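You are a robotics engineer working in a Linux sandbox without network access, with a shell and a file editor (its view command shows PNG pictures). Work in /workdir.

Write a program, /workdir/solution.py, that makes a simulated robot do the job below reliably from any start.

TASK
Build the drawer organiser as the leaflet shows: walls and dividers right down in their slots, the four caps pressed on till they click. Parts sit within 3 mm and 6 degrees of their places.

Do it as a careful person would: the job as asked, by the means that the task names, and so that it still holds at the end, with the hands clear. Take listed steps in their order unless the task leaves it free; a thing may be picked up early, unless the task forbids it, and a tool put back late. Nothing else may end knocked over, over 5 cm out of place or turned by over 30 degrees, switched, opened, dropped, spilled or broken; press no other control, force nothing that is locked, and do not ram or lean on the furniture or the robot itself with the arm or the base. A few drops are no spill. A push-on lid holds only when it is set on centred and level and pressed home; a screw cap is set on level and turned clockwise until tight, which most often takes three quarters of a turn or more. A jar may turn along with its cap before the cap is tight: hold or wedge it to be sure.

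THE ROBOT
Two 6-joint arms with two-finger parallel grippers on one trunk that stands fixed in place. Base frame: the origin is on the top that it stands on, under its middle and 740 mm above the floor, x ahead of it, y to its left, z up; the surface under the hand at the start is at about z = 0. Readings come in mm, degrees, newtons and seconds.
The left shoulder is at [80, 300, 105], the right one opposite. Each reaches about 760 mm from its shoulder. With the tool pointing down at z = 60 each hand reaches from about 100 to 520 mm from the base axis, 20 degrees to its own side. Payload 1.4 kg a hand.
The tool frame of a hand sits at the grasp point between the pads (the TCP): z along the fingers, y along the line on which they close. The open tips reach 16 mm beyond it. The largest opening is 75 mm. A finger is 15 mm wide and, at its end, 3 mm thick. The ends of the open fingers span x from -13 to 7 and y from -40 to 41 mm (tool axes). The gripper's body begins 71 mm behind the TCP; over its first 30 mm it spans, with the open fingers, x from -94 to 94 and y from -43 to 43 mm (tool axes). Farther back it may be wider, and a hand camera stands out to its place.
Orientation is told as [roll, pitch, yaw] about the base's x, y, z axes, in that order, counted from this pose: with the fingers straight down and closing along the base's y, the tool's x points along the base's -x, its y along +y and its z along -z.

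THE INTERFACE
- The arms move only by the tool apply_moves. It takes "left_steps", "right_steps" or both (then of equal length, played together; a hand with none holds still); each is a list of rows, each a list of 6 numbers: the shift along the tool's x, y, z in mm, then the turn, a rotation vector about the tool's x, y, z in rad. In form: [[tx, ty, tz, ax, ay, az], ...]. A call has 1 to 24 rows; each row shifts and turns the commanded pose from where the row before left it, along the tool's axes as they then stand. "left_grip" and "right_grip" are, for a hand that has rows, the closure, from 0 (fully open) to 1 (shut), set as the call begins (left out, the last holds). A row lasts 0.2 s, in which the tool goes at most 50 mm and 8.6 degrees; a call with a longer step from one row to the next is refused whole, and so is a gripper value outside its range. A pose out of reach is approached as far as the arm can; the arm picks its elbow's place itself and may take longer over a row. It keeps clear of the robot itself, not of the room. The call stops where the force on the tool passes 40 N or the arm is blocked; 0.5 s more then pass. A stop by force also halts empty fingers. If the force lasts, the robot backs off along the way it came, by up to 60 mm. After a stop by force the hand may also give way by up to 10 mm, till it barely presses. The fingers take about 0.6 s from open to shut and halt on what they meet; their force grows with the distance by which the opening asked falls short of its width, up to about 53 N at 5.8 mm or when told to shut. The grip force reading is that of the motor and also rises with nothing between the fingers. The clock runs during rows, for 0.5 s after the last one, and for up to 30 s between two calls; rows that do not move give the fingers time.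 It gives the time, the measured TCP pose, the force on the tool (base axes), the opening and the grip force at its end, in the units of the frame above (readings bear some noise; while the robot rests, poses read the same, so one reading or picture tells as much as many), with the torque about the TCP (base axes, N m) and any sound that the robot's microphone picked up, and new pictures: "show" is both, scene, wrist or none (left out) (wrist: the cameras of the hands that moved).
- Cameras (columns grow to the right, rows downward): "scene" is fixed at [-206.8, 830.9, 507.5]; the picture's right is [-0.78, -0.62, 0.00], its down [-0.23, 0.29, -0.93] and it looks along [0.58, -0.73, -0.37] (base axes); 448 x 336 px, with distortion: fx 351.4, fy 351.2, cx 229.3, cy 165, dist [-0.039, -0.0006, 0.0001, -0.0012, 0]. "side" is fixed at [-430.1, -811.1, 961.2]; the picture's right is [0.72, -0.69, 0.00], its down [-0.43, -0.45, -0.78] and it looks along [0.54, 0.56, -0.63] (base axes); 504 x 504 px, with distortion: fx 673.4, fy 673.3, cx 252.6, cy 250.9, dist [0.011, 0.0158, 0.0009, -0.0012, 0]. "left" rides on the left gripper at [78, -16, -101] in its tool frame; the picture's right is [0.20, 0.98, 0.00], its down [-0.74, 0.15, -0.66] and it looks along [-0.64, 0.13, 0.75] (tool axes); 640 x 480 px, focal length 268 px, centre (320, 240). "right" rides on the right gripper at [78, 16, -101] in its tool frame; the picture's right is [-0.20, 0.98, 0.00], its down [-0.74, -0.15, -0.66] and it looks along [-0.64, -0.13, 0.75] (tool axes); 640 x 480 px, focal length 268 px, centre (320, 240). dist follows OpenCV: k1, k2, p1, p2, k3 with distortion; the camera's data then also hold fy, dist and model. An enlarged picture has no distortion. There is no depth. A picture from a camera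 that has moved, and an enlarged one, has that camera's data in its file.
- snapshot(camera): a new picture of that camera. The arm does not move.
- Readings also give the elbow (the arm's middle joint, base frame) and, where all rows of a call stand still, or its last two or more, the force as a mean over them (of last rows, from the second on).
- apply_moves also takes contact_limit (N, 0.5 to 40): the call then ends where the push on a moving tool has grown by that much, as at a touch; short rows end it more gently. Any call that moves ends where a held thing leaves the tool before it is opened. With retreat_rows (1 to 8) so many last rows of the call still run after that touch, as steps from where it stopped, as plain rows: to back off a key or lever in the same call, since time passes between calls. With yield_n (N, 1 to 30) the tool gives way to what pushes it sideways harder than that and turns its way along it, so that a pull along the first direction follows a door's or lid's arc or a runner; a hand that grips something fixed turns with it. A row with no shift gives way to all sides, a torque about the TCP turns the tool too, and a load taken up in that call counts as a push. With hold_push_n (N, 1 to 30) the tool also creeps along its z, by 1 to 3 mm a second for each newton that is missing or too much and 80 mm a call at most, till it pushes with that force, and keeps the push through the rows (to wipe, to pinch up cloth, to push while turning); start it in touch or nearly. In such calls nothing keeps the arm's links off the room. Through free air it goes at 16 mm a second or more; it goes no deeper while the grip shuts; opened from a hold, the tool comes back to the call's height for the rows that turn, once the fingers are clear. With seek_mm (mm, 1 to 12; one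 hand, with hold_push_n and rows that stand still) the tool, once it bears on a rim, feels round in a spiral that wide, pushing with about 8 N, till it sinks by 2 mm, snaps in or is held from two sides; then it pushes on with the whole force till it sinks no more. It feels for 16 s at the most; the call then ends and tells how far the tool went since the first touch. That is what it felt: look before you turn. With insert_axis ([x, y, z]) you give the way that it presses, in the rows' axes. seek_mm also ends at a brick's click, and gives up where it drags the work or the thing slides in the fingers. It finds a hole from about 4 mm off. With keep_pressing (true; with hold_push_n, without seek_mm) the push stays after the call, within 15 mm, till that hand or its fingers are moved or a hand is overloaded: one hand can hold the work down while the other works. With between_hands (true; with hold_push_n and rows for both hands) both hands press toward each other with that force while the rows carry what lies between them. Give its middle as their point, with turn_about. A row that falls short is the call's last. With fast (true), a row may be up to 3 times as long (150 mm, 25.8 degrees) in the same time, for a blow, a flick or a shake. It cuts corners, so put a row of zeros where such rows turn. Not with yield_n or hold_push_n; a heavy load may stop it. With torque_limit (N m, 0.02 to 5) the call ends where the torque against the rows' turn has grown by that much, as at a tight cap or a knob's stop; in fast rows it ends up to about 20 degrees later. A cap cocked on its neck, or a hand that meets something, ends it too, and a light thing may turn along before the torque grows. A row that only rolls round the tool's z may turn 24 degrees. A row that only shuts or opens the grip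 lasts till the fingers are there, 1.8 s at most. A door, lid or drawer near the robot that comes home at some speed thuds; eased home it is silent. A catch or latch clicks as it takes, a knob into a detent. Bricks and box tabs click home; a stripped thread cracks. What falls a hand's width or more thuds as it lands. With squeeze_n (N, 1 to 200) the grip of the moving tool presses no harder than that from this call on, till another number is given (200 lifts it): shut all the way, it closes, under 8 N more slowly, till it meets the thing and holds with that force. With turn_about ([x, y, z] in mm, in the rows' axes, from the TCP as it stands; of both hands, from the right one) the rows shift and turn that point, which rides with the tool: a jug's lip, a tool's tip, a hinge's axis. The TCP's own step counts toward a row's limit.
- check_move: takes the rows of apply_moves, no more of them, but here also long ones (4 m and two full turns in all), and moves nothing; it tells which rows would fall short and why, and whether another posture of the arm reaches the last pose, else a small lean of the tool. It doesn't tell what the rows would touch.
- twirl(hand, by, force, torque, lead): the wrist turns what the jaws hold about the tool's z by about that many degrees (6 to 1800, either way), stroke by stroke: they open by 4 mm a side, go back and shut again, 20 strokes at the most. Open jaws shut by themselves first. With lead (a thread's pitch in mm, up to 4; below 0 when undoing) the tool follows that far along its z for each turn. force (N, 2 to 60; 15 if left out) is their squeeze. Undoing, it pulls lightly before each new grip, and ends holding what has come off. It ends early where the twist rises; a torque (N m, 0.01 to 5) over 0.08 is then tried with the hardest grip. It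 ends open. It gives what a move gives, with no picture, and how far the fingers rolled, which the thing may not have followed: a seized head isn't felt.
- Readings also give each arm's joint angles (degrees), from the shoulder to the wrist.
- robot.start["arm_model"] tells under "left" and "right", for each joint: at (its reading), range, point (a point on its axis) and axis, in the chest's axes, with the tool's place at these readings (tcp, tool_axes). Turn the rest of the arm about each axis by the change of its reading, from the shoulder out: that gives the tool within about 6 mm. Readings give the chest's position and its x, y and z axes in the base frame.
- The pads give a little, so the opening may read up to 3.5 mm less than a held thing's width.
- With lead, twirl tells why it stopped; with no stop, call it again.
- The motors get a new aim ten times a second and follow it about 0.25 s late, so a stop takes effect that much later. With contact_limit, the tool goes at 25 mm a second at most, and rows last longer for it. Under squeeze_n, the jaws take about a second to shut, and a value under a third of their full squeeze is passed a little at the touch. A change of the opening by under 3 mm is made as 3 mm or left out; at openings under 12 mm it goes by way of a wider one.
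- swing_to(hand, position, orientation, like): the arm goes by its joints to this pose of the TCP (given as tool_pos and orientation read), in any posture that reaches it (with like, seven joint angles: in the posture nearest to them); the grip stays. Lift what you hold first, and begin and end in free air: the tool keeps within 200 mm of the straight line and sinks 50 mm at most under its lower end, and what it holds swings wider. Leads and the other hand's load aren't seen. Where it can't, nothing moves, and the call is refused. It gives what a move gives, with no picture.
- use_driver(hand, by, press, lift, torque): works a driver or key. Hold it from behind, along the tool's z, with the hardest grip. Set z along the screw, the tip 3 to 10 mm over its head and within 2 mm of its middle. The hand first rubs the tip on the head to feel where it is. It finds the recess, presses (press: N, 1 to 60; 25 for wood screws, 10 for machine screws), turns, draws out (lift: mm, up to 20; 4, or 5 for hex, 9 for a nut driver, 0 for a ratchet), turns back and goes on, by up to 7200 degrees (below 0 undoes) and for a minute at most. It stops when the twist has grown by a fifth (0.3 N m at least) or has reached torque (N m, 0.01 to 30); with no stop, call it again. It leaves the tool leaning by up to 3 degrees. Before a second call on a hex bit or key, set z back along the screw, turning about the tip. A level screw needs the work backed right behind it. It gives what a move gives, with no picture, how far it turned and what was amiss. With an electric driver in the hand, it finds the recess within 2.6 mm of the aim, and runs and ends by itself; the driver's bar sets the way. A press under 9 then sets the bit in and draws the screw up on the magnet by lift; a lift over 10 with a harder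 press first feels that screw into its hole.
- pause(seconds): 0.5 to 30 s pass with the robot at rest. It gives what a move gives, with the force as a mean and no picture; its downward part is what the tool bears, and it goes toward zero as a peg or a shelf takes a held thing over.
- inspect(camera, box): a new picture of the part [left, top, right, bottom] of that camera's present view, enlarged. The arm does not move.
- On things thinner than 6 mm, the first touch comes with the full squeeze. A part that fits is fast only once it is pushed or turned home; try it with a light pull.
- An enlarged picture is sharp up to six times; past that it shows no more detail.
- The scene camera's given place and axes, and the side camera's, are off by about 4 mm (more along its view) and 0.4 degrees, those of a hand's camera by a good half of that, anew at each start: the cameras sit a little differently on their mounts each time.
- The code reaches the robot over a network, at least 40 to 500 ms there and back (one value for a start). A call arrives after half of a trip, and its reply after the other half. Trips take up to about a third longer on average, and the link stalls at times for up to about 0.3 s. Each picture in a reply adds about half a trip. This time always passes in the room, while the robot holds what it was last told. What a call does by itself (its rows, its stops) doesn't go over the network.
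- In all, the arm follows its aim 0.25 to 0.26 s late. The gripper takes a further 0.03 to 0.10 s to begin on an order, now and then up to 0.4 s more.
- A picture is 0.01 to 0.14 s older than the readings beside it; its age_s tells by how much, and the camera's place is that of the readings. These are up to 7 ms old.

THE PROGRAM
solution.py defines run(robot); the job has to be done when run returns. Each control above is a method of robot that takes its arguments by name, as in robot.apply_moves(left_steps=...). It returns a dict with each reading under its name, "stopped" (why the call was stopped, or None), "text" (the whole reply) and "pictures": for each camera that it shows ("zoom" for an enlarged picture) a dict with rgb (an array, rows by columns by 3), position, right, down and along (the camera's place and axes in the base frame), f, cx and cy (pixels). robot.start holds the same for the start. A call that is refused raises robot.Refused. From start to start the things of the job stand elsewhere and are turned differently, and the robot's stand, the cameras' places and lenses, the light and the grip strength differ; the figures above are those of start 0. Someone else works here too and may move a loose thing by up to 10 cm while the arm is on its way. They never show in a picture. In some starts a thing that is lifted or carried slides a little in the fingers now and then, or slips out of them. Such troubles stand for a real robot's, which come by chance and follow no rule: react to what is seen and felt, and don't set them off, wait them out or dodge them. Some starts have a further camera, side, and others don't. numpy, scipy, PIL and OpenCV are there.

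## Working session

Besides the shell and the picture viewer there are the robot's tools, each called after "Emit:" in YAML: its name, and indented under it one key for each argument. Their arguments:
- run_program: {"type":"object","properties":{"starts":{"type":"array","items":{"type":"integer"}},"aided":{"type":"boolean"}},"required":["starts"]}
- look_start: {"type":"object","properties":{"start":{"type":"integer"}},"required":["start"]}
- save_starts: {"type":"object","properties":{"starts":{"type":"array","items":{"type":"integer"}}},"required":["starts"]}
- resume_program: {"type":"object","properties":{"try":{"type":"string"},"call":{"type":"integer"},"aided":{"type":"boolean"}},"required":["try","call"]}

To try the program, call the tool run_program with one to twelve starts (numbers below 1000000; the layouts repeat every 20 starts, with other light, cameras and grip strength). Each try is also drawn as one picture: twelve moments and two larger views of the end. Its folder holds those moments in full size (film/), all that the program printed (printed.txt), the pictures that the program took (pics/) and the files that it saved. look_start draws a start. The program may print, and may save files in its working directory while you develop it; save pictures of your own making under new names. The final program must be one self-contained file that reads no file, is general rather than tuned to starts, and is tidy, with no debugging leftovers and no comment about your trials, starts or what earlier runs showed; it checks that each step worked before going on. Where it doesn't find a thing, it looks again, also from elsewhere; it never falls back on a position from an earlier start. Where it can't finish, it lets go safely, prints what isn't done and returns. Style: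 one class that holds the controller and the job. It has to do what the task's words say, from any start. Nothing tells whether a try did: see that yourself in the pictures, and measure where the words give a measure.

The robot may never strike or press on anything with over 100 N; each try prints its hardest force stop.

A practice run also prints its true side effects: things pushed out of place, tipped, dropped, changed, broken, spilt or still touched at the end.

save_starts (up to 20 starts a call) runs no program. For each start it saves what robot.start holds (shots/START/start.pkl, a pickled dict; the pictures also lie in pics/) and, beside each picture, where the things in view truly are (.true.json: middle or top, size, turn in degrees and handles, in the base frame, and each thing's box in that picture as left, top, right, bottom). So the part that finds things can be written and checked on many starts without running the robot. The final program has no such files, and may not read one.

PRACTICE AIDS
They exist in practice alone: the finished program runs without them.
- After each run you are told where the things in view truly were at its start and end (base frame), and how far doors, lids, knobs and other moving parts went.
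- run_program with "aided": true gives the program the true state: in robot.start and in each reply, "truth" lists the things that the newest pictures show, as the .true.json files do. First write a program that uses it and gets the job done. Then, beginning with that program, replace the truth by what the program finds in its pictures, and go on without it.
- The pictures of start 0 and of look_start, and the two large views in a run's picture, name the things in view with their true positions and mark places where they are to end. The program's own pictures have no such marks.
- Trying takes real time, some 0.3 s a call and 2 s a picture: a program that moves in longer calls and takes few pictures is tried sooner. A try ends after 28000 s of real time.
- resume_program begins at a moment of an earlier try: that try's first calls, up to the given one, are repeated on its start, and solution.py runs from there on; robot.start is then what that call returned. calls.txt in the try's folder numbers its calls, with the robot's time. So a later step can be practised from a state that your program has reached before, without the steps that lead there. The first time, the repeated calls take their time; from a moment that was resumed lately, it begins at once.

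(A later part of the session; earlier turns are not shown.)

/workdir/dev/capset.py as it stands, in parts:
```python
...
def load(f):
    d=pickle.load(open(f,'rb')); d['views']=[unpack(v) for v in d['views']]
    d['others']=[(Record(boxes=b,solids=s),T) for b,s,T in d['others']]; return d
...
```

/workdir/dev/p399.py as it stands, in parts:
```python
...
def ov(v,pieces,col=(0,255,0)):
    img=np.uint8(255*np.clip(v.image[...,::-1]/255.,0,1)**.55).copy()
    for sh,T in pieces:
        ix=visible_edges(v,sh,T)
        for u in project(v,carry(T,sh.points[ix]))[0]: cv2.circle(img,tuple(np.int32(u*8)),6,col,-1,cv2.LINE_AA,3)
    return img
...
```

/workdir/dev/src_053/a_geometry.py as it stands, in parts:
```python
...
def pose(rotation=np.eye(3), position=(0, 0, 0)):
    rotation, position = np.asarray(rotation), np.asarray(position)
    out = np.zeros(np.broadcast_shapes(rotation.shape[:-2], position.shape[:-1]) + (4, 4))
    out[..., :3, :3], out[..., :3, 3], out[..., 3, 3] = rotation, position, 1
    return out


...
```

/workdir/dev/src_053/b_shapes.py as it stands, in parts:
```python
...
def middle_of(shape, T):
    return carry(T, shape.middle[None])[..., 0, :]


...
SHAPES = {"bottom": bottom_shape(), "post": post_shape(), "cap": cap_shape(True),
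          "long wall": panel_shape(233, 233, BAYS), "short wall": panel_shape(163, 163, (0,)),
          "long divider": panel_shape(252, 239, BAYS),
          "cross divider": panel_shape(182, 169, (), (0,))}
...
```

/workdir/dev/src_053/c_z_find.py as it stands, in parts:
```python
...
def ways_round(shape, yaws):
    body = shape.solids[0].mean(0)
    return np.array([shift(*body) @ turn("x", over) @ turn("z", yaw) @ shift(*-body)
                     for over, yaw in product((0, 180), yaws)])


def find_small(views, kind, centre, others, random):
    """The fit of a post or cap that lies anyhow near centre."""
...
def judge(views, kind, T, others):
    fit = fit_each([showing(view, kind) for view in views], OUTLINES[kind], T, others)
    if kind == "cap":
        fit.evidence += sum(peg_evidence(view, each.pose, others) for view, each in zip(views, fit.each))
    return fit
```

```bash
cd /workdir/dev; cat src/c_vision.py; cat p399.py postset.py capset.py
```

```text
# ---------------------------------------------------------------------------------------------
# Matching shapes to pictures

FINGER_HULL = np.array([(x, thickness * outer, z) for outer in (0, 1) for x, z, thickness in (
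    (5.5, 16, 3), (-7, 16, 3), (6.5, -10, 8), (-31, -10, 8), (-45, -25, 13), (6.5, -52, 24),
    (-70, -52, 24), (6.5, -68, 27))])


def make_view(picture, camera, hand, opening, tint=None):
    """A hand camera's picture. free masks the gripper out; between does so for what it holds.
    tint is the table's chroma in this camera."""
    image = cv2.GaussianBlur(np.float32(picture["rgb"]), (0, 0), .8)
    view = Record(image=image, focal=picture["f"], pose=CAMERA[hand], hand=hand, tint=tint,
                  distances=None, gold=None,
                  centre=np.array([picture["cx"], picture["cy"]]) - .5,
                  free=np.zeros(image.shape[:2], np.uint8))
    zoom = view.focal / 268
    view.free[2:-2, 2:-2] = 1
    near, far = (project(view, (FINGER_HULL + [0, opening / 2, 0]) * [1, side * SIDE[hand], 1])[0]
                 for side in (-1, 1))
    body = np.array(square(225, 100, 0, 0, 200))[:, :2] * zoom + view.centre
    for outline in (body, near, far):
        view.between = view.free.copy()
        hull = cv2.convexHull(np.int32(outline))
        cv2.fillPoly(view.free, [hull], 0)
        cv2.polylines(view.free, [hull], True, 0, int(4 + 6 * zoom))
    view.pose = camera
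    return view


def mask_out(view, spheres, limit):
    """Masks the spheres that are nearer than limit."""
    pixels, depths = project(view, spheres[:, :3])
    for pixel, depth, radius in zip(pixels, depths, spheres[:, 3]):
        if 1.5 * radius < depth < limit and norm(pixel - view.centre) < 3 * view.focal:
            for mask in (view.free, view.between):
                cv2.circle(mask, np.int32(pixel).tolist(), int((radius + 1) * view.focal / depth), 0, -1)


def of_held(view):
    return Record(**{**vars(view), "free": view.between, "distances": None, "gold": None})


def project(view, points):
    local = (points - view.pose[:3, 3]) @ view.pose[:3, :3]
    depth = np.maximum(local[..., 2], 1)
    return local[..., :2] / depth[..., None] * view.focal + view.centre, depth


def on_level(view, pixels, z):
    """Where the rays through these pixels meet the level z."""
    flat = (np.asarray(pixels, float) - view.centre) / view.focal
    rays = np.concatenate([flat, np.ones_like(flat[..., :1])], -1) @ view.pose[:3, :3].T
    return view.pose[:3, 3] + rays * (z - view.pose[2, 3]) / np.minimum(rays[..., 2:], -1e-3)


def pixel_index(view, columns, rows):
    height, width = view.free.shape
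    return (np.clip(rows + .5, 0, height - 1).astype(np.int32) * width
            + np.clip(columns + .5, 0, width - 1).astype(np.int32))


def look_up(view, layer, points):
    pixels = project(view, points)[0]
    return layer.ravel()[pixel_index(view, pixels[..., 0], pixels[..., 1])]


def edge_distances(view):
    """For eight directions, each pixel's distance to the next edge that runs that way."""
    if view.distances is None:
        dx, dy = (cv2.Sobel(view.image, cv2.CV_32F, *order) / 8 for order in ((1, 0), (0, 1)))
        xx, xy, yy = (cv2.GaussianBlur((a * b).sum(2), (0, 0), .7)
                      for a, b in ((dx, dx), (dx, dy), (dy, dy)))
        across, size = np.arctan2(2 * xy, xx - yy) / 2, np.hypot(2 * xy, xx - yy) ** .5
        crest = cv2.Canny(np.int16(100 * size * np.cos(across)), np.int16(100 * size * np.sin(across)),
                          1, 1, L2gradient=True) > 0
        contrast = size / (view.image.mean(2) + 30)
        crest &= (contrast > max(.015, 2.5 * np.median(contrast))) & (view.free > 0)
        way = across / np.pi * 8 + 4
        view.distances = np.stack([np.uint8(np.minimum(255, 4 * cv2.distanceTransform(
            np.uint8(~(crest & (np.abs((way - k + 4) % 8 - 4) < 1))), cv2.DIST_L2, 3)))
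            for k in range(8)]).ravel()
    return view.distances


def support(views, shape, poses, slack):
    """For each pose, the share of the shape's edges that lie within about slack mm of an edge."""
    points, directions, shows = sight_table(shape)
    hits = count = 0
    for view in views:
        local = np.float32(inverse(view.pose) @ poses)
        eye = inverse(local)[:, :3, 3] - shape.middle
        seen = shows[(eye @ COMPASS.T).argmax(1)]
        which = np.nonzero(seen)[0]
        x, y, z = ((local[:, k, :3] @ points.T + local[:, k, 3:])[seen] for k in range(3))
        dx, dy, dz = ((local[:, k, :3] @ directions.T)[seen] for k in range(3))
        z = np.maximum(z, 1)
        x, y, focal = x / z, y / z, float(view.focal)
        way = np.rint(np.arctan2(dy - y * dz, dx - x * dz) * (8 / np.pi)).astype(np.int32) & 7
        index = pixel_index(view, x * focal + float(view.centre[0]), y * focal + float(view.centre[1]))
        miss = edge_distances(view)[way * view.free.size + index] / np.maximum(5, 4 * slack * focal / z)
        free = view.free.ravel()[index]
        hits = hits + np.bincount(which, free / (1 + miss * miss), len(poses))
        count = count + np.bincount(which, .15 + .85 * free, len(poses))
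    return hits / count


def climb(score, poses, middle, spread, slack, keep=12, brood=60, rounds=6):
    """Improves the best poses by random steps that shrink; returns them, best first."""
    random = np.random.default_rng(0)
    poses = poses[np.argsort(-score(poses, slack))[:keep]]
    for shrink in .62 ** np.arange(rounds):
        steps = random.normal(size=(len(poses), brood, spread.shape[1])) @ spread.T * shrink
        steps[:, 0] = 0
        centres = pose(position=carry(poses, middle[None]))
        trials = (centres @ twist(steps.reshape(-1, 6)).reshape(-1, brood, 4, 4)
                  @ inverse(centres) @ poses[:, None])
        scores = score(trials.reshape(-1, 4, 4), slack * shrink).reshape(-1, brood)
        poses, scores = trials[np.arange(len(poses)), scores.argmax(1)], scores.max(1)
    order = np.argsort(-scores)
    return poses[order], scores[order]


def visible_edges(view, shape, T, others=()):
    """Indices of the shape's edge points that the view shows."""
    points = carry(T, shape.points)
    index = np.flatnonzero(look_up(view, view.free, points))
    eye = view.pose[None, :3, 3]
    index = index[in_sight(shape, index, carry(inverse(T), eye))]
    for other, where in others:
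        back = inverse(where)
        index = index[~blocked(carry(back, eye), carry(back, points[index]), other.boxes)]
    return index


def edge_offsets(view, pixels, normals, reach):
    """Looks along each normal for edges; returns their offsets and how clear they are."""
    steps = np.arange(-reach - 2, reach + 3)
    along = np.c_[normals[:, 1], -normals[:, 0]][:, None, None] * np.arange(-2, 3)[:, None]
    grid = np.float32(pixels[:, None, None] + steps[:, None, None] * normals[:, None, None] + along)
    patch = cv2.remap(view.image, grid.reshape(len(pixels), -1, 2), None, cv2.INTER_LINEAR,
                      borderMode=cv2.BORDER_REPLICATE).reshape(len(pixels), -1, 5, 3)
    profile = patch.mean(2)
    slope = norm(profile[:, 2:] - profile[:, :-2]) / 2
    before, here, after = slope[:, :-2], slope[:, 1:-1], slope[:, 2:]
    peak = np.clip((before - after) / (2 * np.minimum(before - 2 * here + after, -1e-6)), -.5, .5)
    slant = norm(patch[:, 2:-2, 4] - patch[:, 2:-2, 0]) / 4
    contrast = np.maximum(here - 1.5 * slant, 0) / (profile[:, 2:-2].mean(2) + 30)
    clear = contrast ** 2 / (contrast ** 2 + .02 ** 2)
    return steps[2:-2] + peak, np.where((here > before) & (here >= after), clear, 0)


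def refine(views, shape, T, spread, others=(), reaches=(6, 4, 3, 2, 2)):
    """Fits the pose to the edges; spread's columns are the expected twists about its middle."""
    start, middle = T, middle_of(shape, T)
    state = np.zeros(spread.shape[1])
    shown = [(view, visible_edges(view, shape, T, others)) for view in views]
    for reach in reaches:
        information, pull, hits, count = np.zeros((6, 6)), np.zeros(6), 0, 0
        for view, index in shown:
            if len(index) < 3:
                continue
            points = carry(T, shape.points[index])
            pixels, depth = project(view, points)
            along = project(view, points + .1 * shape.directions[index] @ T[:3, :3].T)[0] - pixels
            normals = np.c_[-along[:, 1], along[:, 0]] / (norm(along)[:, None] + 1e-9)
            offsets, weights = edge_offsets(view, pixels, normals, reach)
            near = 1 / (1 + (offsets / (.35 * reach)) ** 2)
            best = np.arange(len(index)), (weights * near).argmax(1)
            offsets, weights, near = offsets[best], weights[best], near[best]
            planes = np.c_[normals * view.focal, -(normals * (pixels - view.centre)).sum(1)]
            rows = planes @ view.pose[:3, :3].T / depth[:, None]
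            rows = np.c_[rows, np.cross(points - middle - spread[:3] @ state, rows)]
            # The points of one edge share an error of about 0.1 mm.
            trust, owners = weights * near ** 2, shape.owners[index]
            trust /= 1 + np.bincount(owners, trust)[owners] * (.1 * view.focal / depth) ** 2
            information += rows.T @ (rows * trust[:, None])
            pull += rows.T @ (trust * offsets)
            hits += (weights * (np.abs(offsets) < 1.2)).sum()
            count += len(index)
        state += np.linalg.solve(spread.T @ information @ spread + np.eye(len(state)),
                                 spread.T @ pull - state)
        T = twist(spread @ state, middle) @ start
    return Record(pose=T, quality=hits / max(count, 1), count=count, information=information)


def locate(views, shape, T, spread, others=()):
    """Like refine, after a search over all of the spread."""
    middle = middle_of(shape, T)
    size = norm(norm(spread[:3])) + .6 * shape.radius * norm(norm(spread[3:]))
    steps = np.random.default_rng(0).normal(size=(int(np.clip(300 * size, 300, 4000)), spread.shape[1]))
    poses, _ = climb(lambda poses, slack: support(views, shape, poses, slack),
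                     twist(steps @ spread.T, middle) @ T, shape.middle, spread / 2, size / 4,
                     rounds=5 if size < 6 else 8)
    fits = [refine(views, shape, start, spread, others) for start in (T, poses[0])]
    return max(fits, key=lambda fit: fit.quality)


def doubts(x, y, z, roll, pitch, yaw, frame=EYE):
    """A spread from the doubts, in mm and degrees, along and about the axes of frame."""
    return block_diag(frame[:3, :3], frame[:3, :3] * RAD) * [x, y, z, roll, pitch, yaw]


def chroma(view):
    """Log brightness, blueness and greenness."""
    red, green, blue = np.moveaxis(np.log(view.image + 8), 2, 0)
    return np.dstack([green, blue - red, 2 * green - red - blue])


def table_colours(view):
    ground = on_level(view, np.dstack(np.meshgrid(range(0, 640, 4), range(0, 480, 4))), 0)
    return chroma(view)[::4, ::4][(view.free[::4, ::4] > 0)
                                  & (np.abs(ground[..., :2] - [350, 0]) < [250, 500]).all(-1)]


def goldness(view):
    _, blue, green = np.moveaxis(chroma(view) - view.tint, 2, 0)
    gold = np.float32(np.clip((green - blue / 2 - .15) / .45, 0, 1))
    return cv2.morphologyEx(gold, cv2.MORPH_CLOSE, cv2.getStructuringElement(cv2.MORPH_ELLIPSE, (7, 7)))


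def showing(view, kind):
    """The view in which this kind is matched: caps are glossy, so only their colour is used."""
    if kind != "cap":
        return view
    if view.gold is None:
        view.gold = Record(**{**vars(view), "image": np.dstack([100 + 20 * goldness(view)] * 3),
                              "distances": None})
    view.gold.pose = view.pose
    return view.gold


def cover(views, layers, points, poses):
    """For each pose, the mean of the views' layers where the points fall."""
    points = carry(np.float32(poses), np.float32(points))
    return np.mean([look_up(view, layer, points).mean(-1) for view, layer in zip(views, layers)], 0)


def soften(view, mask, blur):
    """The mask as a smooth layer that is undecided where the view shows nothing."""
    return cv2.GaussianBlur(np.float32(np.where(view.free, mask, .5)), (0, 0), blur)

exec(open('capset.py').read().split("if __name__")[0])
import json
from PIL import Image
D='/workdir/runs/054_start399/pics/'
def mk(name,hand,opening=0):
    j=json.load(open(D+name+'.json')); j['rgb']=np.array(Image.open(D+name+'.png').convert('RGB'))
    R=np.array([j['right'],j['down'],j['along']]).T; u,_,w=np.linalg.svd(R)
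    return make_view(j,pose(u@w,j['position']),hand,opening)
def ov(v,pieces,col=(0,255,0)):
    img=np.uint8(255*np.clip(v.image[...,::-1]/255.,0,1)**.55).copy()
    for sh,T in pieces:
        ix=visible_edges(v,sh,T)
        for u in project(v,carry(T,sh.points[ix]))[0]: cv2.circle(img,tuple(np.int32(u*8)),6,col,-1,cv2.LINE_AA,3)
    return img
if __name__=='__main__':
    tint={h:np.median(np.vstack([table_colours(mk(n,h)) for n in ns]),0) for h,ns in (('left',['008_left','012_left','016_left','020_left','023_left']),('right',['065_right','068_right','072_right','076_right','079_right']))}
    B=shift(379,59)@turn('z',166); vs=[]
    for n in ('369_zoom','372_zoom','375_zoom'):
        v=mk(n,'left'); v.tint=tint['left']
        best=None
        for k in range(6):
            T=shift(*np.random.default_rng(k).normal(size=3)*6)@B
            f=locate([v],SHAPES['bottom'],T,doubts(10,10,10,2,2,2))
            if best is None or f.quality*f.count>best.quality*best.count: best=f
        print(n,best.quality,best.count,untwist(best.pose@inverse(B),B[:3,3]))
        v.pose=B@inverse(best.pose)@v.pose; vs.append(v)
    cv2.imwrite('m.png',np.hstack([ov(v,[(SHAPES['bottom'],B)]) for v in vs]))
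    pickle.dump((vs,B,tint),open('p399.pkl','wb'))
    print([on_level(v,np.array([p]),24) for v,p in zip(vs,[(390,190),(215,260),(140,215)])])
exec(open('capset.py').read().split("if __name__")[0])
import collections
out=[]
for f in sorted(glob.glob('/workdir/runs/0[345]*/v*_*.pkl')):
    if not f.endswith(('examine.pkl','hold.pkl')) or f.split('/')[3][:3]<'036': continue
    try: d=pickle.load(open(f,'rb'))
    except Exception as e: continue
    if d['kind']=='post': out.append((f,len(d['views']),d['fit']))
pickle.dump(out,open('postidx.pkl','wb'))
print(collections.Counter((f.split('_')[-1],n) for f,n,_ in out))
import glob, pickle, os, sys
os.environ['OMP_NUM_THREADS']='1'; os.environ['OPENBLAS_NUM_THREADS']='1'
exec(''.join(open(f).read() for f in sorted(glob.glob('/workdir/dev/src/*.py'))))
cv2.setNumThreads(1)
np.set_printoptions(precision=2,suppress=True,linewidth=190)
def say(*a): pass
def unpack(d):
    v=Record(**d); v.distances=v.gold=None
    v.image=np.float32(cv2.imdecode(d['image'],-1)); v.free=cv2.imdecode(d['free'],-1); v.between=cv2.imdecode(d['between'],-1)
    return v
def load(f):
    d=pickle.load(open(f,'rb')); d['views']=[unpack(v) for v in d['views']]
    d['others']=[(Record(boxes=b,solids=s),T) for b,s,T in d['others']]; return d
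if __name__=='__main__':
    out=[]
    for f in sorted(glob.glob('/workdir/runs/0[345]*/v*_*.pkl')):
        if not f.endswith(('examine.pkl','hold.pkl','sight.pkl')) or f.split('/')[3][:3]<'036': continue
        try: d=pickle.load(open(f,'rb'))
        except Exception as e: continue
        if d['kind']=='cap': out.append((f,len(d['views']),d['fit']))
    pickle.dump(out,open('capidx.pkl','wb'))
    import collections; print(collections.Counter((f.split('_')[-1],n) for f,n,_ in out))
```

```bash
cd /workdir/dev; cat src/j_job.py
```

```text
    # -----------------------------------------------------------------------------------------
    # Gripping and letting go

    def holding(self, hand):
        """Whether the hand still has its part; one that it has lost is marked so."""
        arm, part = self.arms[hand], self.arms[hand].part
        if part and abs(arm.opening + .9 - widths(part.kind, inverse(part.hold))) > 2.5:
            say("LOST", part.kind, float(arm.opening), middle_of(part.shape, self.whereabouts(part)))
            part.pose, part.state, part.sought = self.whereabouts(part), "lost", False
            arm.part, self.shaken = None, True
            self.line(hand, shift(z=STAND_OFF) @ self.tool(hand), pace=7)
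        return arm.part is not None

    def free_opening(self, hand, tools, width, most, room):
        """The opening, up to most over this width, that leaves the fingers space on both sides."""
        return width + max(range(11, most + 1, 3), key=lambda spare: spare / 100 + min(
            spare / 2, clearance(room, tools, hand_spheres(hand, width + spare), False).min()))

    def grip(self, hand, part, grasp):
        """Closes the hand on a loose part, or on one in the other hand; returns whether it has it."""
        arm, width, loose = self.arms[hand], widths(part.kind, grasp), part.state == "loose"
        expected = self.whereabouts(part)
        goal = expected @ grasp
        way = way_out(goal) if loose else -goal[:3, 2]
        back = pose(position=np.outer((0, 10, 22, STAND_OFF), way)) @ goal
        opening = self.free_opening(hand, back, width, 20 if loose else 11, self.room(part))
        if not self.travel(hand, self.joints_for(hand, back[-1]), opening):
            return False
        if not loose and not self.holding(OTHER[hand]):
            return False
        if not self.sight(hand, part) and not part.failures:
            part.sure = False
            return False
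        if apart(part.shape, part.pose, expected) > 7:
            return False
        goal, tip = part.pose @ grasp, np.array([[0, 0, 12]])
        if self.line(hand, shift(*way * 16) @ goal, pace=10):
            self.settle(hand, shift(*way * 16) @ goal, tip, 2, 3)
            if self.line(hand, goal, pace=6):
                self.settle(hand, goal, tip, 1, .8)
                say("grip miss", self.miss(hand, goal, tip))
                self.send(hand, still=6, opening=0)
        say("width", float(arm.opening))
        hold = inverse(self.tool(hand)) @ part.pose
        if abs(arm.opening + .9 - width) > 1:
            self.let_go(hand, part, hold)
            part.sure = False
            return False
        arm.part, part.state, part.hold, part.checked = part, "held", squared(hold, part.shape), False
        return True

    def retreat(self, hand, part, hold, ways):
        """Tool poses along the first of these ways that the arm can follow freely, up to where
        the fingers can shut clear of the part."""
        tool, room, options = self.tool(hand), self.room(part), []
        own = make_room([(part.shape, tool @ hold)])
        ajar = hand_spheres(hand, widths(part.kind, inverse(hold)) + 11)
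        for way in ways:
            steps = pose(position=np.outer(np.arange(0, 100, 6), way)) @ tool
            steps = steps[:7 + clearance(own, steps[6:], hand_spheres(hand, 0), False, 10).argmax()]
            ease = min(3, self.leeway(hand, steps).min() - 2, clearance(room, steps[2:], ajar).min(),
                       clearance(own, steps[2:], ajar).min())
            options.append((ease - len(options) / 10, steps))
        ranked = [steps for _, steps in sorted(options, key=lambda option: -option[0])]
        return next((steps for steps in ranked[:3] if self.allowed(hand, self.joints_for(hand, steps))),
                    ranked[0])

    def let_go(self, hand, part, hold):
        """Takes the strain off the joints, opens and draws back until the part is left behind.
        Unless the other hand has it, the fingers then shut to feel that it hasn't come along."""
        arm, passed = self.arms[hand], self.arms[OTHER[hand]].part is part
        self.send_joints(hand, [arm.joints])
        arm.part, tool = None, self.tool(hand)
        fan = tool @ turn("y", (0, 25, -25, 50, -50, 70, -70)) @ inverse(tool)
        steps = self.retreat(hand, part, hold, [-tool[:3, 2]] if passed else fan[:, :3, :3] @ way_out(tool))
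        opening = self.free_opening(hand, steps, widths(part.kind, inverse(hold)),
                                    11 if passed else 32, self.room(part))
        self.send(hand, still=3, opening=opening)
        for further in (0, 2, 4):
            self.line(hand, shift(*further * (steps[1] - steps[0])[:3, 3]) @ steps[-1], pace=7, still=1)
            if passed or self.send(hand, still=4, opening=0) and arm.opening < 3:
                return
            say("CAME ALONG", float(arm.opening))
            self.shaken = True
            self.send(hand, still=4, opening=opening)

    def pick_up(self, hand, part, grasp):
        if not self.grip(hand, part, grasp):
            return False
        points, rise = carry(part.pose, part.shape.points), STAND_OFF
        if self.over_bottom(points.mean(0)) and part.kind != "post":
            rise = max(rise, CLUTTER - points[:, 2].min())
        self.line(hand, shift(z=rise) @ self.tool(hand), pace=7, still=1)
        return True

    def bring(self, hand, T, spare=0):
        """Carries the held part to this pose, or up to spare higher; returns whether it got there."""
        goal = T @ inverse(self.arms[hand].part.hold)
        goal = shift(z=spare * (self.leeway(hand, shift(z=spare) @ goal) > 3)) @ goal
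        arrived = self.travel(hand, self.joints_for(hand, goal))
        return self.holding(hand) and arrived

    def set_down(self, hand, T):
        """Stands the held part free, to be gripped anew."""
        part = self.arms[hand].part
        if not (self.bring(hand, shift(z=20) @ T, 10) and self.check_hold(hand, self.witness(hand))):
            return False
        goal, feet = T @ inverse(part.hold), carry(part.hold, FEET[part.kind])
        if clearance(self.room(), goal[None], hand_spheres(hand, 36))[0] < 0:
            return False
        if not self.line(hand, shift(z=4) @ goal, pace=6):
            return False
        self.settle(hand, shift(z=3) @ goal, np.vstack([feet, feet + 60 * part.hold[:3, 2]]), 1.5, 1.5)
        self.press(hand, [(shift(z=-3) @ goal, 0, 5)], feet.mean(0))
        if not self.holding(hand):
            return False
        part.pose = shift(*self.miss(hand, goal, feet).mean(0) * [1, 1, 0]) @ T
        part.state, part.sure = "loose", True
        self.let_go(hand, part, part.hold)
        return True

    def lay_down(self, hand):
        """Lays the held part on a free spot of the table, however it then comes to rest."""
        part, draw, spheres = self.arms[hand].part, self.random.uniform, self.bulk(hand, 50)
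        tools = (shift(draw(200, 500, 6000), draw(-400, 400, 6000)) @ turn("z", draw(-180, 180, 6000))
                 @ turn("y", draw(-60, 40, 6000)) @ turn("x", draw(-60, 60, 6000)) @ DOWN)
        tools = shift(z=1 - clearance(make_room([]), tools, spheres, enough=200)) @ tools
        tools = tools[np.minimum(self.leeway(hand, tools), self.leeway(hand, shift(z=40) @ tools)) > 6]
        cost = (middle_of(part.shape, tools @ part.hold)[:, 2]
                - clearance(self.room(built=True), tools, spheres, False, 60))
        for goal in tools[np.argsort(cost)[:8]]:
            if self.holding(hand) and self.travel(hand, self.joints_for(hand, shift(z=40) @ goal)):
                self.line(hand, goal, pace=6)
                break
        if self.holding(hand):
            part.pose, part.state, part.sure, part.failures = self.whereabouts(part), "loose", False, 1
            self.let_go(hand, part, part.hold)

    def hand_over(self, giver, T, grasp):
        part, taker = self.arms[giver].part, OTHER[giver]
        before = part.hold
        if not self.bring(giver, T):
            return False
        if not self.check_hold(giver, False):
            self.check_hold(giver, self.witness(giver))
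        if not self.holding(giver) or apart(part.shape, part.hold, before) > 3:
            return False
        if not self.grip(taker, part, grasp):
            return False
        self.let_go(giver, part, before)
        self.rest(giver)
        return True

    def take_aim(self, hand, careful):
        """Sees where the bottom and the held part are; returns whether both are sure."""
        if not careful and self.follow_bottom(hand) and self.check_hold(hand, False):
            return True
        witnessed = self.witness(hand)
        seen = witnessed and self.follow_bottom(OTHER[hand])
        seen = self.follow_bottom(hand, seen) or seen
        return bool(seen) and self.holding(hand) and self.check_hold(hand, witnessed)

    def put(self, hand, place):
        """Puts the held part into its place and lets go; returns whether it went in."""
        part, snaps = self.arms[hand].part, self.snaps
        above = place @ shift(z=MOUTHS[part.kind][0] + 12)
        for attempt in range(3):
            expected = self.bottom() @ above @ inverse(part.hold)
            if not self.bring(hand, self.bottom() @ above, 4 if part.kind in SMALL else 12):
                return False
            if not self.take_aim(hand, attempt or part.failures or part.kind in SMALL):
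                return False
            if apart(part.shape, self.bottom() @ above, expected @ part.hold) > 10:
                return False
            if self.insert(hand, place, attempt + 3 * part.failures) and self.holding(hand):
                self.let_go(hand, part, part.hold)
                self.note_placed(part, place)
                part.clicked = self.snaps > snaps
                return True
            self.shaken = True
            if not self.holding(hand):
                return False
            rise = above[2, 3] - place[2, 3] - self.feet(hand, place)[:, 2].min()
            self.send_joints(hand, [self.arms[hand].joints])
            self.line(hand, shift(z=rise) @ self.tool(hand), pace=4)
            if not self.holding(hand):
                return False
        return False

    def note_placed(self, part, place):
        """Adds a part to the assembly or, with no place, takes it out."""
        part.state, part.place = "loose" if place is None else "placed", place
        self.assembly = joined([(SHAPES["bottom"], EYE)] + [(other.shape, other.place) for other in self.parts
                                                            if other.state == "placed"])
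        self.unsettle(.5, .2)

    # -----------------------------------------------------------------------------------------
    # Working with shut fingertips

    def hover_over(self, top, way=np.zeros(3), room=None):
        """Takes a hand's shut fingertips over the point top, so that they can come down there and go
        on by way through the room. Returns the hand, its pose at top and the lowest point, or None."""
        draw = self.random.uniform
        turns = (turn("z", draw(-180, 180, 4000)) @ turn("y", draw(-60, 35, 4000))
                 @ turn("x", draw(-30, 30, 4000)) @ DOWN)
        tips = np.array([(x, y, 16) for x in (-6, 4.5) for y in (-2.5, 2.5)])
        shares = np.exp(-carry(turns, tips - tips.mean(0))[..., 2] / .6)
        shares /= shares.sum(1, keepdims=True)
        points = shares @ tips
        vague = (shares * norm(tips - points[:, None])).sum(1)
        tools, choices = shift(*top) @ turns @ pose(position=-points), []
        for hand in SIDE:
            keep = np.all([self.leeway(hand, shift(*step) @ tools) > 6
                           for step in (way, way * 0, (0, 0, 18))], 0)
            for share in np.linspace(0, 1, 1 + int(norm(way) / 10)):
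                onward = shift(*share * way + [0, 0, 5]) @ tools[keep]
                keep[keep] = clearance(room if share else self.room(), onward, hand_spheres(hand, 0)) > 2
            for index in np.flatnonzero(keep)[:250]:
                levers = jacobian(self.frames(hand, self.joints_for(hand, tools[index])), top)[2] / RAD / 1000
                give = 30 * np.abs(levers / STIFFNESS)
                choices.append((give.max() + .3 * norm(give) + .5 * vague[index], hand, index))
        for _, hand, index in sorted(choices)[:3]:
            if self.travel(hand, self.joints_for(hand, shift(z=16) @ tools[index]), 0):
                say("tip", hand, float(_), float(vague[index]))
                return hand, tools[index], points[index]
        return None

    def push_home(self, part, spot, forces):
        """Presses on a spot of a placed part, harder and harder until it clicks."""
        before, snaps = self.bottom(), self.snaps
        part.pushes += 1
        reach = self.hover_over(carry(before @ part.place, spot[None])[0])
        if reach is None:
            return
        hand, goal, point = reach
        self.follow_bottom(hand)
        goal = self.bottom() @ inverse(before) @ goal
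        if self.line(hand, shift(z=4) @ goal, pace=5):
            self.settle(hand, shift(z=4) @ goal, point[None], 1, 2)
            self.press(hand, [(goal, 3, 3)], point)
            for force in forces:
                if self.snaps > snaps or not self.press(hand, [(goal, force, 4 if force < 30 else 1)], point):
                    break
                say("push", hand, force, self.miss(hand, goal, point[None]), np.array(self.reply[hand + "_force"]))
            self.press(hand, [(goal, 0, 4)], point)
        self.line(hand, shift(z=25) @ goal, pace=6)
        part.clicked |= self.snaps > snaps

    def press_cap(self, cap):
        self.push_home(cap, np.r_[2 * DITHER[cap.pushes], 10], (18, 27, 36, 44))

    def free_ways(self, shape, T, room, longest):
        """Random ways along which a thing can slide without meeting anything."""
        draw, spheres = self.random.uniform, dots(shape)
        ways = (turn("z", draw(0, 360, 900)) @ shift(15 * (longest / 15) ** draw(0, 1, 900)))[:, :3, 3]
        least = min(clearance(room, shift(z=3) @ T[None], spheres, False)[0] - 1, 2)
        for share in np.linspace(1, 0, int(longest / 12), endpoint=False):
            poses = pose(position=share * ways + [0, 0, 3]) @ T
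            ways = ways[clearance(room, poses, spheres, False, 3) > least]
        return ways[:70]

    def slide(self, shape, T, way, room):
        """Pushes a thing along from behind; returns the way that it seems to have gone, or None if
        no hand could get at it."""
        middle, ahead = middle_of(shape, T), way / norm(way)
        middle[2] = min(middle[2], carry(T, shape.points)[:, 2].min() + 8)
        behind = middle - np.outer(np.arange(220), ahead)
        gaps = gaps_at(make_room([(shape, T)]), behind)
        touch, start = (behind[np.flatnonzero(gaps < gap).max(initial=0)] for gap in (3, 13))
        reach = self.hover_over(start - [0, 0, 3], touch - start + way, room)
< truncated lines 272-275 >
... asked, gone = norm(touch - start + way), 0, 0
        if self.line(hand, goal, pace=5):
            self.settle(hand, goal, point, 2, 1)
            # The harder the thing resists, the farther the fingers trail their command.
            while gone < length - 3 and asked - gone < 14 + shape.radius / 7:
                asked += min(18, length - gone)
                if not self.line(hand, shift(*asked * ahead) @ goal, pace=4):
                    break
                gone = self.miss(hand, goal, point)[0] @ ahead
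        say("NUDGE", shape.radius, way, float(length), float(asked), float(gone))
        self.line(hand, shift(*-6 * ahead + [0, 0, STAND_OFF]) @ self.tool(hand), pace=6)
        return ahead * max(norm(way) - length + gone, 0)

    def grip_costs(self, part, poses, room):
        """What each grasp costs each hand with the part in each of these poses."""
        grasps = GRASPS[part.kind]
        return grasps.cost + np.array([self.effort(hand, part.kind, poses, grasps.poses, room, STAND_OFF)
                                       for hand in SIDE])

    def nudge(self, part):
        """Pushes a part that no hand can use as it lies towards a spot where one can grip it."""
        room = self.room(part)
        ways = self.free_ways(part.shape, part.pose, room, 280)
        poses = pose(position=ways) @ part.pose
        cost = self.grip_costs(part, poses, self.room(part, built=True)).min((0, 2), initial=25)
        for way in ways[np.argsort(cost + norm(ways) / 40 + norm(poses[:, :3, 3] - [330, 0, 0]) / 25)[:25]]:
            gone = self.slide(part.shape, part.pose, way * min(1, 90 / norm(way)), room)
            if gone is not None:
                part.pose = shift(*gone) @ part.pose
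                return

    def draw_bottom(self):
        """Slides the bottom nearer if a wall's place is at the end of the arms' reach."""
        def worst(way):
            (kind, place), moved = far[0], inverse(self.bottom()) @ shift(*way) @ self.bottom()
            return min(self.hardship(kind, moved @ place, False), 12)

        far = sorted(self.open_places(STEPS[1]), key=lambda item: -(self.bottom() @ item[1])[0, 3])[:1]
        now = worst(np.zeros(3)) if far else 0
        if now < 3:
            return
        carried = [part for part in self.parts if part.state == "loose"
                   and self.over_bottom(middle_of(part.shape, part.pose))]
        room = self.room(*carried, bottom=False)
        ways = self.free_ways(self.assembly, self.bottom(), room, 46)
        cost = np.array([worst(way) + way[0] / 200 + norm(way) / 80 for way in ways])
        for index in np.argsort(cost)[:8]:
            gone = self.slide(self.assembly, self.bottom(), ways[index], room) if cost[index] < now else None
            if gone is not None:
                self.state[-3:-1] += gone[:2]
                self.unsettle(8, 4)
                for part in carried:
                    part.pose, part.sure = shift(*gone) @ part.pose, False
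                self.view_assembly()
                return

    # -----------------------------------------------------------------------------------------
    # The job

    def open_places(self, kinds):
        return [(kind, place) for kind in kinds for place in PLACES[kind] if not any(
            norm(part.place[:3, 3] - place[:3, 3]) < 1 for part in self.all_of(kind, "placed"))]

    def next_step(self):
        return next((kinds for kinds in STEPS if self.open_places(kinds)), None)

    def hardship(self, kind, place, bottom=True):
        """What it costs the better hand to put a part into this place."""
        grasps, room = GRASPS[kind], self.room(*self.parts, bottom=bottom)
        return min((grasps.cost + self.seat_effort(hand, kind, place, grasps.poses, room)).min()
                   for hand in SIDE)

    def choose_direction(self):
        """Turns the bottom's frame half round if the notched panels are easier to bring that way."""
        costs = []
        for _ in range(2):
            self.state[-1] += 180
            costs.append(sum(min(self.plan(self.all_of(kind, "loose")[0], place).cost, 50)
                             for kind in ("long wall", "long divider") for place in PLACES[kind]))
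        say("direction", np.array(costs))
        self.state[-1] += 180 * (costs[0] < costs[1])

    def in_the_way(self):
        """The loose parts that lie where the organiser is to stand, or too near to be gripped later."""
        site, parts = make_room([(SITE, self.bottom())]), []
        for part in self.parts:
            if part.state == "loose" and part.failures < 5 and not self.in_rack(part):
                gap = clearance(site, part.pose[None], dots(part.shape), False)[0]
                if gap < 4 or (gap < 35 and part.kind == "cap" and np.isinf(
                        self.grip_costs(part, part.pose[None], self.room(part, built=True))).all()):
                    parts.append(part)
        return parts

    def move_aside(self, part):
        """Takes a part that isn't needed yet to a free spot."""
        costs = self.grip_costs(part, part.pose[None], self.room(part))[:, 0]
        costs += self.random.uniform(0, 2, costs.shape) * part.failures
        side, grasp = np.unravel_index(costs.argmin(), costs.shape)
        hand, failures = list(SIDE)[side], part.failures
        say("ASIDE", self.robot.n, part.kind, part.pose[:3, 3], float(costs.min()))
        if np.isinf(costs.min()):
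            self.nudge(part)
        elif self.pick_up(hand, part, GRASPS[part.kind].poses[grasp]):
            self.lay_down(hand)
        part.sure, part.failures = False, failures + 1

    def make_sure(self, part):
        """Examines a loose part. One that doesn't show, or is still doubtful after failed moves,
        counts as lost."""
        fit = self.examine(part, part.pose)
        found = fit and (fit.sure or part.sought or part.failures < 2)
        part.state, part.pose = ("loose", fit.pose) if found else ("lost", part.pose)
        part.sure, part.sought = True, False

    def search(self, kind):
        """Looks for the lost parts of this kind all over the table, and closely where one last was."""
        below = middle_of(SHAPES[kind], self.all_of(kind, "lost")[0].pose) * [1, 1, 0] + [0, 0, 30]
        self.find_lost(kind, self.look_round(5) + self.look_at(below, 130, count=4))

    def look_again(self, kind):
        """Brings what is known of the parts of this kind up to date."""
        for part in self.all_of(kind, "loose"):
            spare = any(other.sure for other in self.all_of(kind, "loose"))
            if not part.sure and (part.failures or not spare):
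                self.make_sure(part)
        lost = self.all_of(kind, "lost")
        if lost and not (all(part.sought for part in lost) and self.all_of(kind, "loose")):
            self.search(kind)
        # A part that slipped from the fingers may have fallen into its place.
        for part, (_, place) in product(self.all_of(kind, "loose"), self.open_places([kind])):
            gaps = apart(part.shape, self.bottom() @ place @ ALIKE[kind], part.pose)
            if gaps.min() < 4:
                self.note_placed(part, place @ ALIKE[kind][gaps.argmin()])

    def choose(self, kinds, parts):
        """The plan for the hardest open place that one of these parts can be brought to, or None."""
        places = sorted(self.open_places(kinds), key=lambda item: -self.hardship(*item))
        places.sort(key=lambda item: not (parts[0].state == "held" and item[1] is self.aim))
        best = Record(cost=np.inf)
        for care, (kind, place) in product((1, .3), places):
            for part in parts:
                if part.kind == kind and best.cost > 4.5:
                    plan = self.plan(part, place, care)
                    if plan.cost < best.cost:
                        best, best.part, self.aim = plan, part, place
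            if best.cost < np.inf:
                return best
        return None

    def advance(self, kinds):
        """Makes one move towards filling a place of these kinds."""
        holder = [hand for hand in SIDE if self.holding(hand)]
        for kind in () if holder else kinds:
            self.look_again(kind)
        strays = [] if holder else self.in_the_way()
        if strays and not strays[-1].sure:
            return self.make_sure(strays[-1])
        if len(strays) > 1 or strays and strays[0].kind not in kinds:
            return self.move_aside(strays[-1])
        loose = strays or [part for kind in kinds for part in self.all_of(kind, "loose")]
        parts = [self.arms[hand].part for hand in holder] or [part for part in loose if part.sure]
        if not parts:
            return
        plan = self.choose(kinds, parts)
        if holder and (plan is None or parts[0].failures > 3):
            say("LAY DOWN", self.robot.n)
            return self.lay_down(holder[0])
        if plan is None:
            part = min(loose, key=lambda part: (part.sure, part.failures))
            if part.sure and part.failures and self.in_rack(part):
                self.draw_bottom()
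            elif part.sure and part.failures:
                self.nudge(part)
            part.sure, part.failures = False, part.failures + 1
            return
        part = plan.part
        say("PLAN", self.robot.n, part.kind, part.state, part.pose[:3, 3].round(), "->", self.aim[:2, 3], plan.hand, plan.move, float(plan.cost), clock())
        if not holder:
            done = self.pick_up(plan.hand, part, plan.grasp)
        elif plan.move == "put":
            done = self.put(plan.hand, plan.goal)
        elif plan.move == "set down":
            done = self.set_down(plan.hand, plan.goal)
        else:
            done = self.hand_over(plan.hand, plan.goal, plan.next_grasp)
        part.failures = 0 if done else part.failures + 1
        failed(self, done)
        if part.state == "placed" and part.kind == "cap" and not part.clicked:
            self.press_cap(part)

    def view_assembly(self, part=None):
        """Two views of the whole assembly, or of one part of it."""
        views = []
        for hand in [*SIDE] * 2:
            middle, distance = self.bottom()[:3, 3] + [0, 0, 60], 280
            if part:
                middle, distance = middle_of(part.shape, self.whereabouts(part)), 150 + part.shape.radius
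            if len(views) < 2 and self.go_to_see(hand, middle, views, 1, distance):
                view = self.follow_bottom(hand, bool(views))
                if view and part:
                    view = self.view(hand, middle + (part.shape.radius + 15) * COMPASS)
                if view:
                    view.seen_from = inverse(self.bottom()) @ view.pose
                    views.append(view)
        for view in views:
            view.pose = self.bottom() @ view.seen_from
        return views

    def mend_seat(self, part, fit, views):
        """Presses down a part that stands too high; one that stays so, or is gone, counts as loose
        again. Returns whether anything had to be done."""
        if fit.quality < .4 or fit.heights.max() > 2:
            fit = self.check_seat(part, self.view_assembly(part) or views)
        gone, high = fit.quality < .25 and fit.count > 20, fit.heights.max() > 2.2
        if gone or high and part.pushes > 2:
            say("UNSEATED", part.kind)
            self.note_placed(part, None)
            part.pose, part.sure, part.failures, part.pushes, part.clicked = fit.pose, False, 1, 0, False
        elif high:
            say("HIGH", part.kind)
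            foot, top = FEET[part.kind][fit.heights.argmax()], part.shape.solids[0, 1, 2]
            self.push_home(part, np.array([.7 * foot[0], 0, top + fit.heights.max()]), (8, 15))
        return gone or high

    def mend_cap(self, cap):
        """Examines a cap that hasn't clicked. If it stands in its hole it is pressed again; if not, it
        counts as loose. Returns whether anything had to be done."""
        place, cap.pose = cap.place, self.whereabouts(cap)
        standing = shift(z=2) @ cap.pose @ ALIKE["cap"]
        self.note_placed(cap, None)
        self.make_sure(cap)
        say("MEND CAP", cap.state, cap.pushes, float(apart(cap.shape, standing, cap.pose).min()))
        if cap.state == "lost" or apart(cap.shape, standing, cap.pose).min() > 5:
            cap.pushes = 0
            return True
        self.note_placed(cap, place)
        if cap.pushes > 4:
            return False
        self.press_cap(cap)
        return True

    def review(self):
        """Checks that every placed part is home and sees to those that aren't; returns whether all
        was well."""
        views, self.shaken = self.view_assembly(), False
        if not views:
            raise RuntimeError("the bottom was lost from sight")
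        fits = [(part, self.check_seat(part, views)) for part in self.parts if part.state == "placed"]
        mended = [self.mend_cap(part) if part.kind == "cap" and not part.clicked
                  else self.mend_seat(part, fit, views) for part, fit in fits]
        return not any(mended)

    def build(self):
        self.get_bearings()
        self.survey()
        self.draw_bottom()
        self.choose_direction()
        idle = 0
        for _ in range(MOST_MOVES):
            kinds, placed = self.next_step(), sum(part.state == "placed" for part in self.parts)
            if kinds:
                checkpoint(self, kinds[0][:4] + kinds[0][-4:])
                self.advance(kinds)
            elif self.review():
                return
            idle = 0 if sum(part.state == "placed" for part in self.parts) > placed else idle + 1
            if idle == PATIENCE:
                break
            empty = not any(self.holding(hand) for hand in SIDE)
            if empty and self.next_step() and (self.shaken or self.next_step() != kinds):
                self.review()
                # A lost part that is needed only later may lie in the way now.
                for kind in PLACES:
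                    if kind not in self.next_step() and self.all_of(kind, "lost"):
                        self.search(kind)
        raise RuntimeError("no progress after many tries")

    def stand_back(self):
        """Lays down whatever is still held and takes both hands clear."""
        for hand in SIDE:
            if self.holding(hand):
                self.lay_down(hand)
        for hand in SIDE:
            self.rest(hand)

    def run(self):
        for stage in (self.build, self.stand_back):
            try:
                stage()
            except Exception as trouble:
                say("TRACE", __import__("traceback").format_exc())
                print("Stopped:", trouble)
        undone = [kind for kind, _ in self.open_places(PLACES)]
        undone += ["click of a cap" for cap in self.all_of("cap", "placed") if not cap.clicked]
        print("Not done: " + ", ".join(undone) if undone else "The organiser is built.")


def run(robot):
    Builder(robot).run()
```

```bash
cd /workdir/dev; cat > p399b.py <<'EOF'
exec(open('p399.py').read().split("if __name__")[0])
vs,B,tint=pickle.load(open('p399.pkl','rb'))
others=[(SHAPES['bottom'],B)]
sh=SHAPES['post']
for seed in range(4):
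    fit=find_small(vs,'post',np.array([358,44,24.])+np.random.default_rng(seed).normal(size=3)*3,others,np.random.default_rng(seed))
    print(seed,middle_of(sh,fit.pose),fit.pose[:3,2],fit.pose[:3,0],'q',fit.quality,'ev',fit.evidence,'mg',fit.margin,'col',fit.colour)
    ways=ways_round(sh,(0,90,180,270))
    print('   ',np.array([judge(vs,'post',fit.pose@w,others).evidence for w in ways]))
cv2.imwrite('m.png',np.hstack([ov(v,[(sh,fit.pose)]) for v in vs]))
pickle.dump(fit.pose,open('p399b.pkl','wb'))
EOF
time python3 p399b.py; grep -n "" /workdir/runs/054_start399/printed.txt | head; ls /workdir/runs/054_start399/pics | grep png | sed -n 95,175p | tr '\n' ' '
```

```text
1:Stopped: no progress after many tries
2:Not done: post, cap, cap, cap, cap
1358_right.png 1361_right.png 1365_right.png 1368_right.png 1371_right.png 1374_zoom.png 1378_zoom.png 137_left.png 1381_zoom.png 1386_zoom.png 1389_zoom.png 1392_zoom.png 1396_zoom.png 1399_zoom.png 1415_zoom.png 1416_zoom.png 1429_zoom.png 1442_zoom.png 144_right.png 1457_zoom.png 1472_zoom.png 1473_zoom.png 147_right.png 1488_zoom.png 1500_zoom.png 1501_zoom.png 1515_zoom.png 1527_zoom.png 1528_zoom.png 152_right.png 1542_zoom.png 1553_zoom.png 1554_zoom.png 155_right.png 1569_zoom.png 1582_zoom.png 1583_zoom.png 158_right.png 1597_zoom.png 1609_zoom.png 1610_zoom.png 1627_zoom.png 1637_zoom.png 1638_zoom.png 164_zoom.png 1652_zoom.png 168_zoom.png 171_zoom.png 1722_zoom.png 1723_zoom.png 1737_zoom.png 174_zoom.png 1750_zoom.png 1751_zoom.png 1765_zoom.png 1779_zoom.png 177_zoom.png 1780_zoom.png 182_zoom.png 185_zoom.png 188_zoom.png 192_zoom.png 195_zoom.png 198_zoom.png 201_zoom.png 205_zoom.png 208_zoom.png 211_zoom.png 214_zoom.png 218_zoom.png 221_zoom.png 227_zoom.png 230_zoom.png 234_zoom.png 237_zoom.png 241_zoom.png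 244_zoom.png 249_zoom.png 252_zoom.png 256_zoom.png 262_zoom.png Traceback (most recent call last):
  File "/workdir/dev/p399b.py", line 1, in <module>
    exec(open('p399.py').read().split("if __name__")[0])
    ~~~~^^^^^^^^^^^^^^^^^^^^^^^^^^^^^^^^^^^^^^^^^^^^^^^^
  File "<string>", line 1
    exec(open('capset.py').read().split("
                                        ^
SyntaxError: unterminated string literal (detected at line 1)

real	0m0.024s
user	0m0.015s
sys	0m0.008s
```

```bash
cd /workdir/dev; sed -i "1s/.*/exec(open('p399.py').read().rsplit('if __name__',1)[0])/" p399b.py; time python3 p399b.py
```

```text
0 [367.65  42.31  16.55] [-0.99  0.1   0.01] [-0.09 -0.94  0.31] q 0.4106669 ev 68.613495 mg 6.632599 col 0.9435325180708081
    [68.15 50.07 -5.35 45.88 34.49 -8.69 32.27 61.59]
1 [366.65  42.33  16.21] [-0.99  0.13  0.1 ] [-0.14 -0.3  -0.94] q 0.35743308 ev 24.351624 mg 2.3382416 col 0.9621148592500592
    [ 20.79  34.85  12.88 -12.49 -24.71   1.    19.38   0.62]
2 [359.35  44.01  20.71] [ 0.99 -0.11 -0.05] [0.08 0.29 0.95] q 0.37500492 ev 55.428635 mg 2.938324 col 0.9427065198959523
    [ 54.31  22.12 -12.48  16.68  35.78  -3.17  10.58  52.49]
3 [364.63  43.4   20.06] [-1.   0.1 -0. ] [-0.09 -0.95  0.29] q 0.38998845 ev 57.502625 mg 9.712158 col 0.9507906115436469
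    [ 57.12  47.79 -24.07   8.22  -0.48 -28.82  38.02  45.19]
real	0m3.894s
user	0m3.686s
sys	0m0.184s
```

View /workdir/dev/m.png

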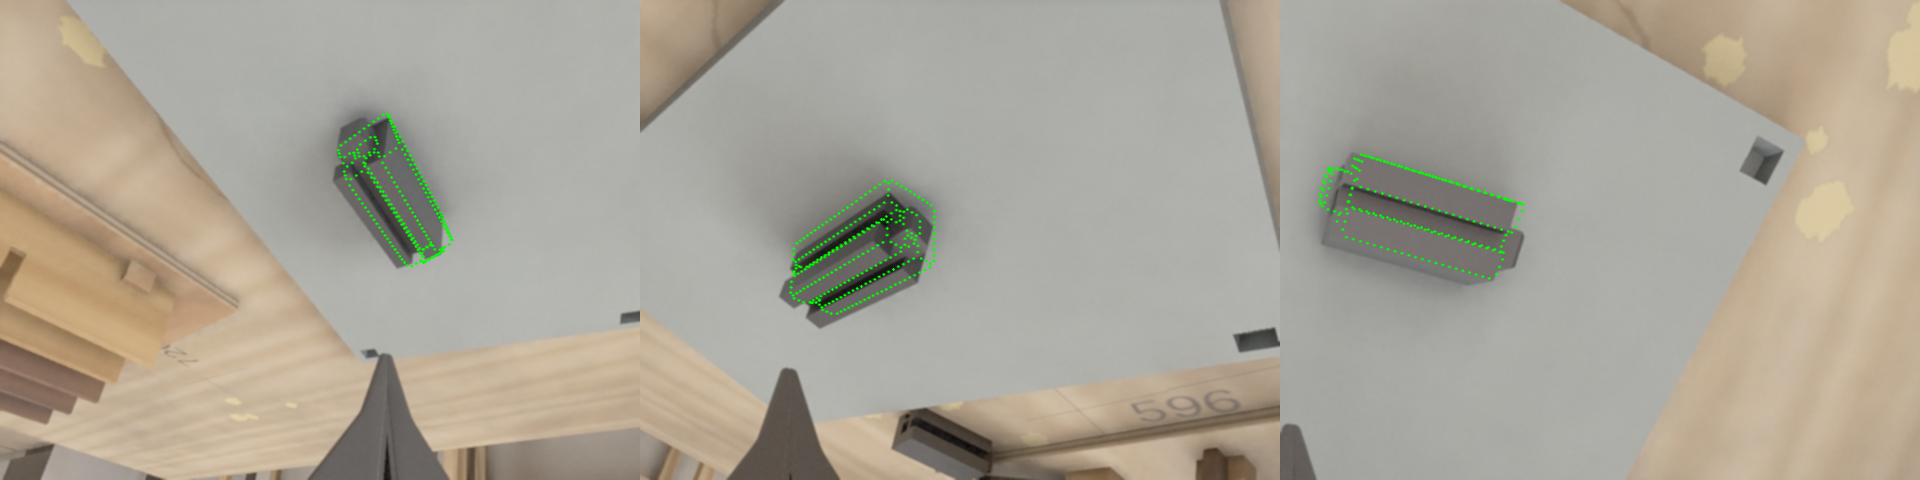

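```bash
cd /workdir/dev; cat mont.py; python3 mont.py /workdir/runs/054_start399 300 440; sed -n 1,5p /workdir/runs/054_start399/calls.txt | cut -c1-200
```

```text
import sys, glob, os
from PIL import Image, ImageDraw
d, lo, hi = sys.argv[1], int(sys.argv[2]), int(sys.argv[3])
kind = sys.argv[4] if len(sys.argv) > 4 else ''
fs = sorted(glob.glob(d + '/pics/*.png'), key=lambda f: int(os.path.basename(f).split('_')[0]))
fs = [f for f in fs if lo <= int(os.path.basename(f).split('_')[0]) <= hi and kind in os.path.basename(f)]
W, H, cols = 400, 300, 4
out = Image.new('RGB', (cols * W, (len(fs) + cols - 1) // cols * H))
for k, f in enumerate(fs):
    im = Image.open(f).convert('RGB'); im.thumbnail((W, H))
    ImageDraw.Draw(im).text((4, 4), os.path.basename(f), fill=(255, 255, 0))
    out.paste(im, ((k % cols) * W, (k // cols) * H))
out.save('/workdir/dev/mont.png'); print(out.size, len(fs))
(1600, 1800) 22
1 0.2 s check_move
2 4.5 s apply_moves
3 4.8 s check_move
4 10.4 s apply_moves
5 11.9 s apply_moves
```

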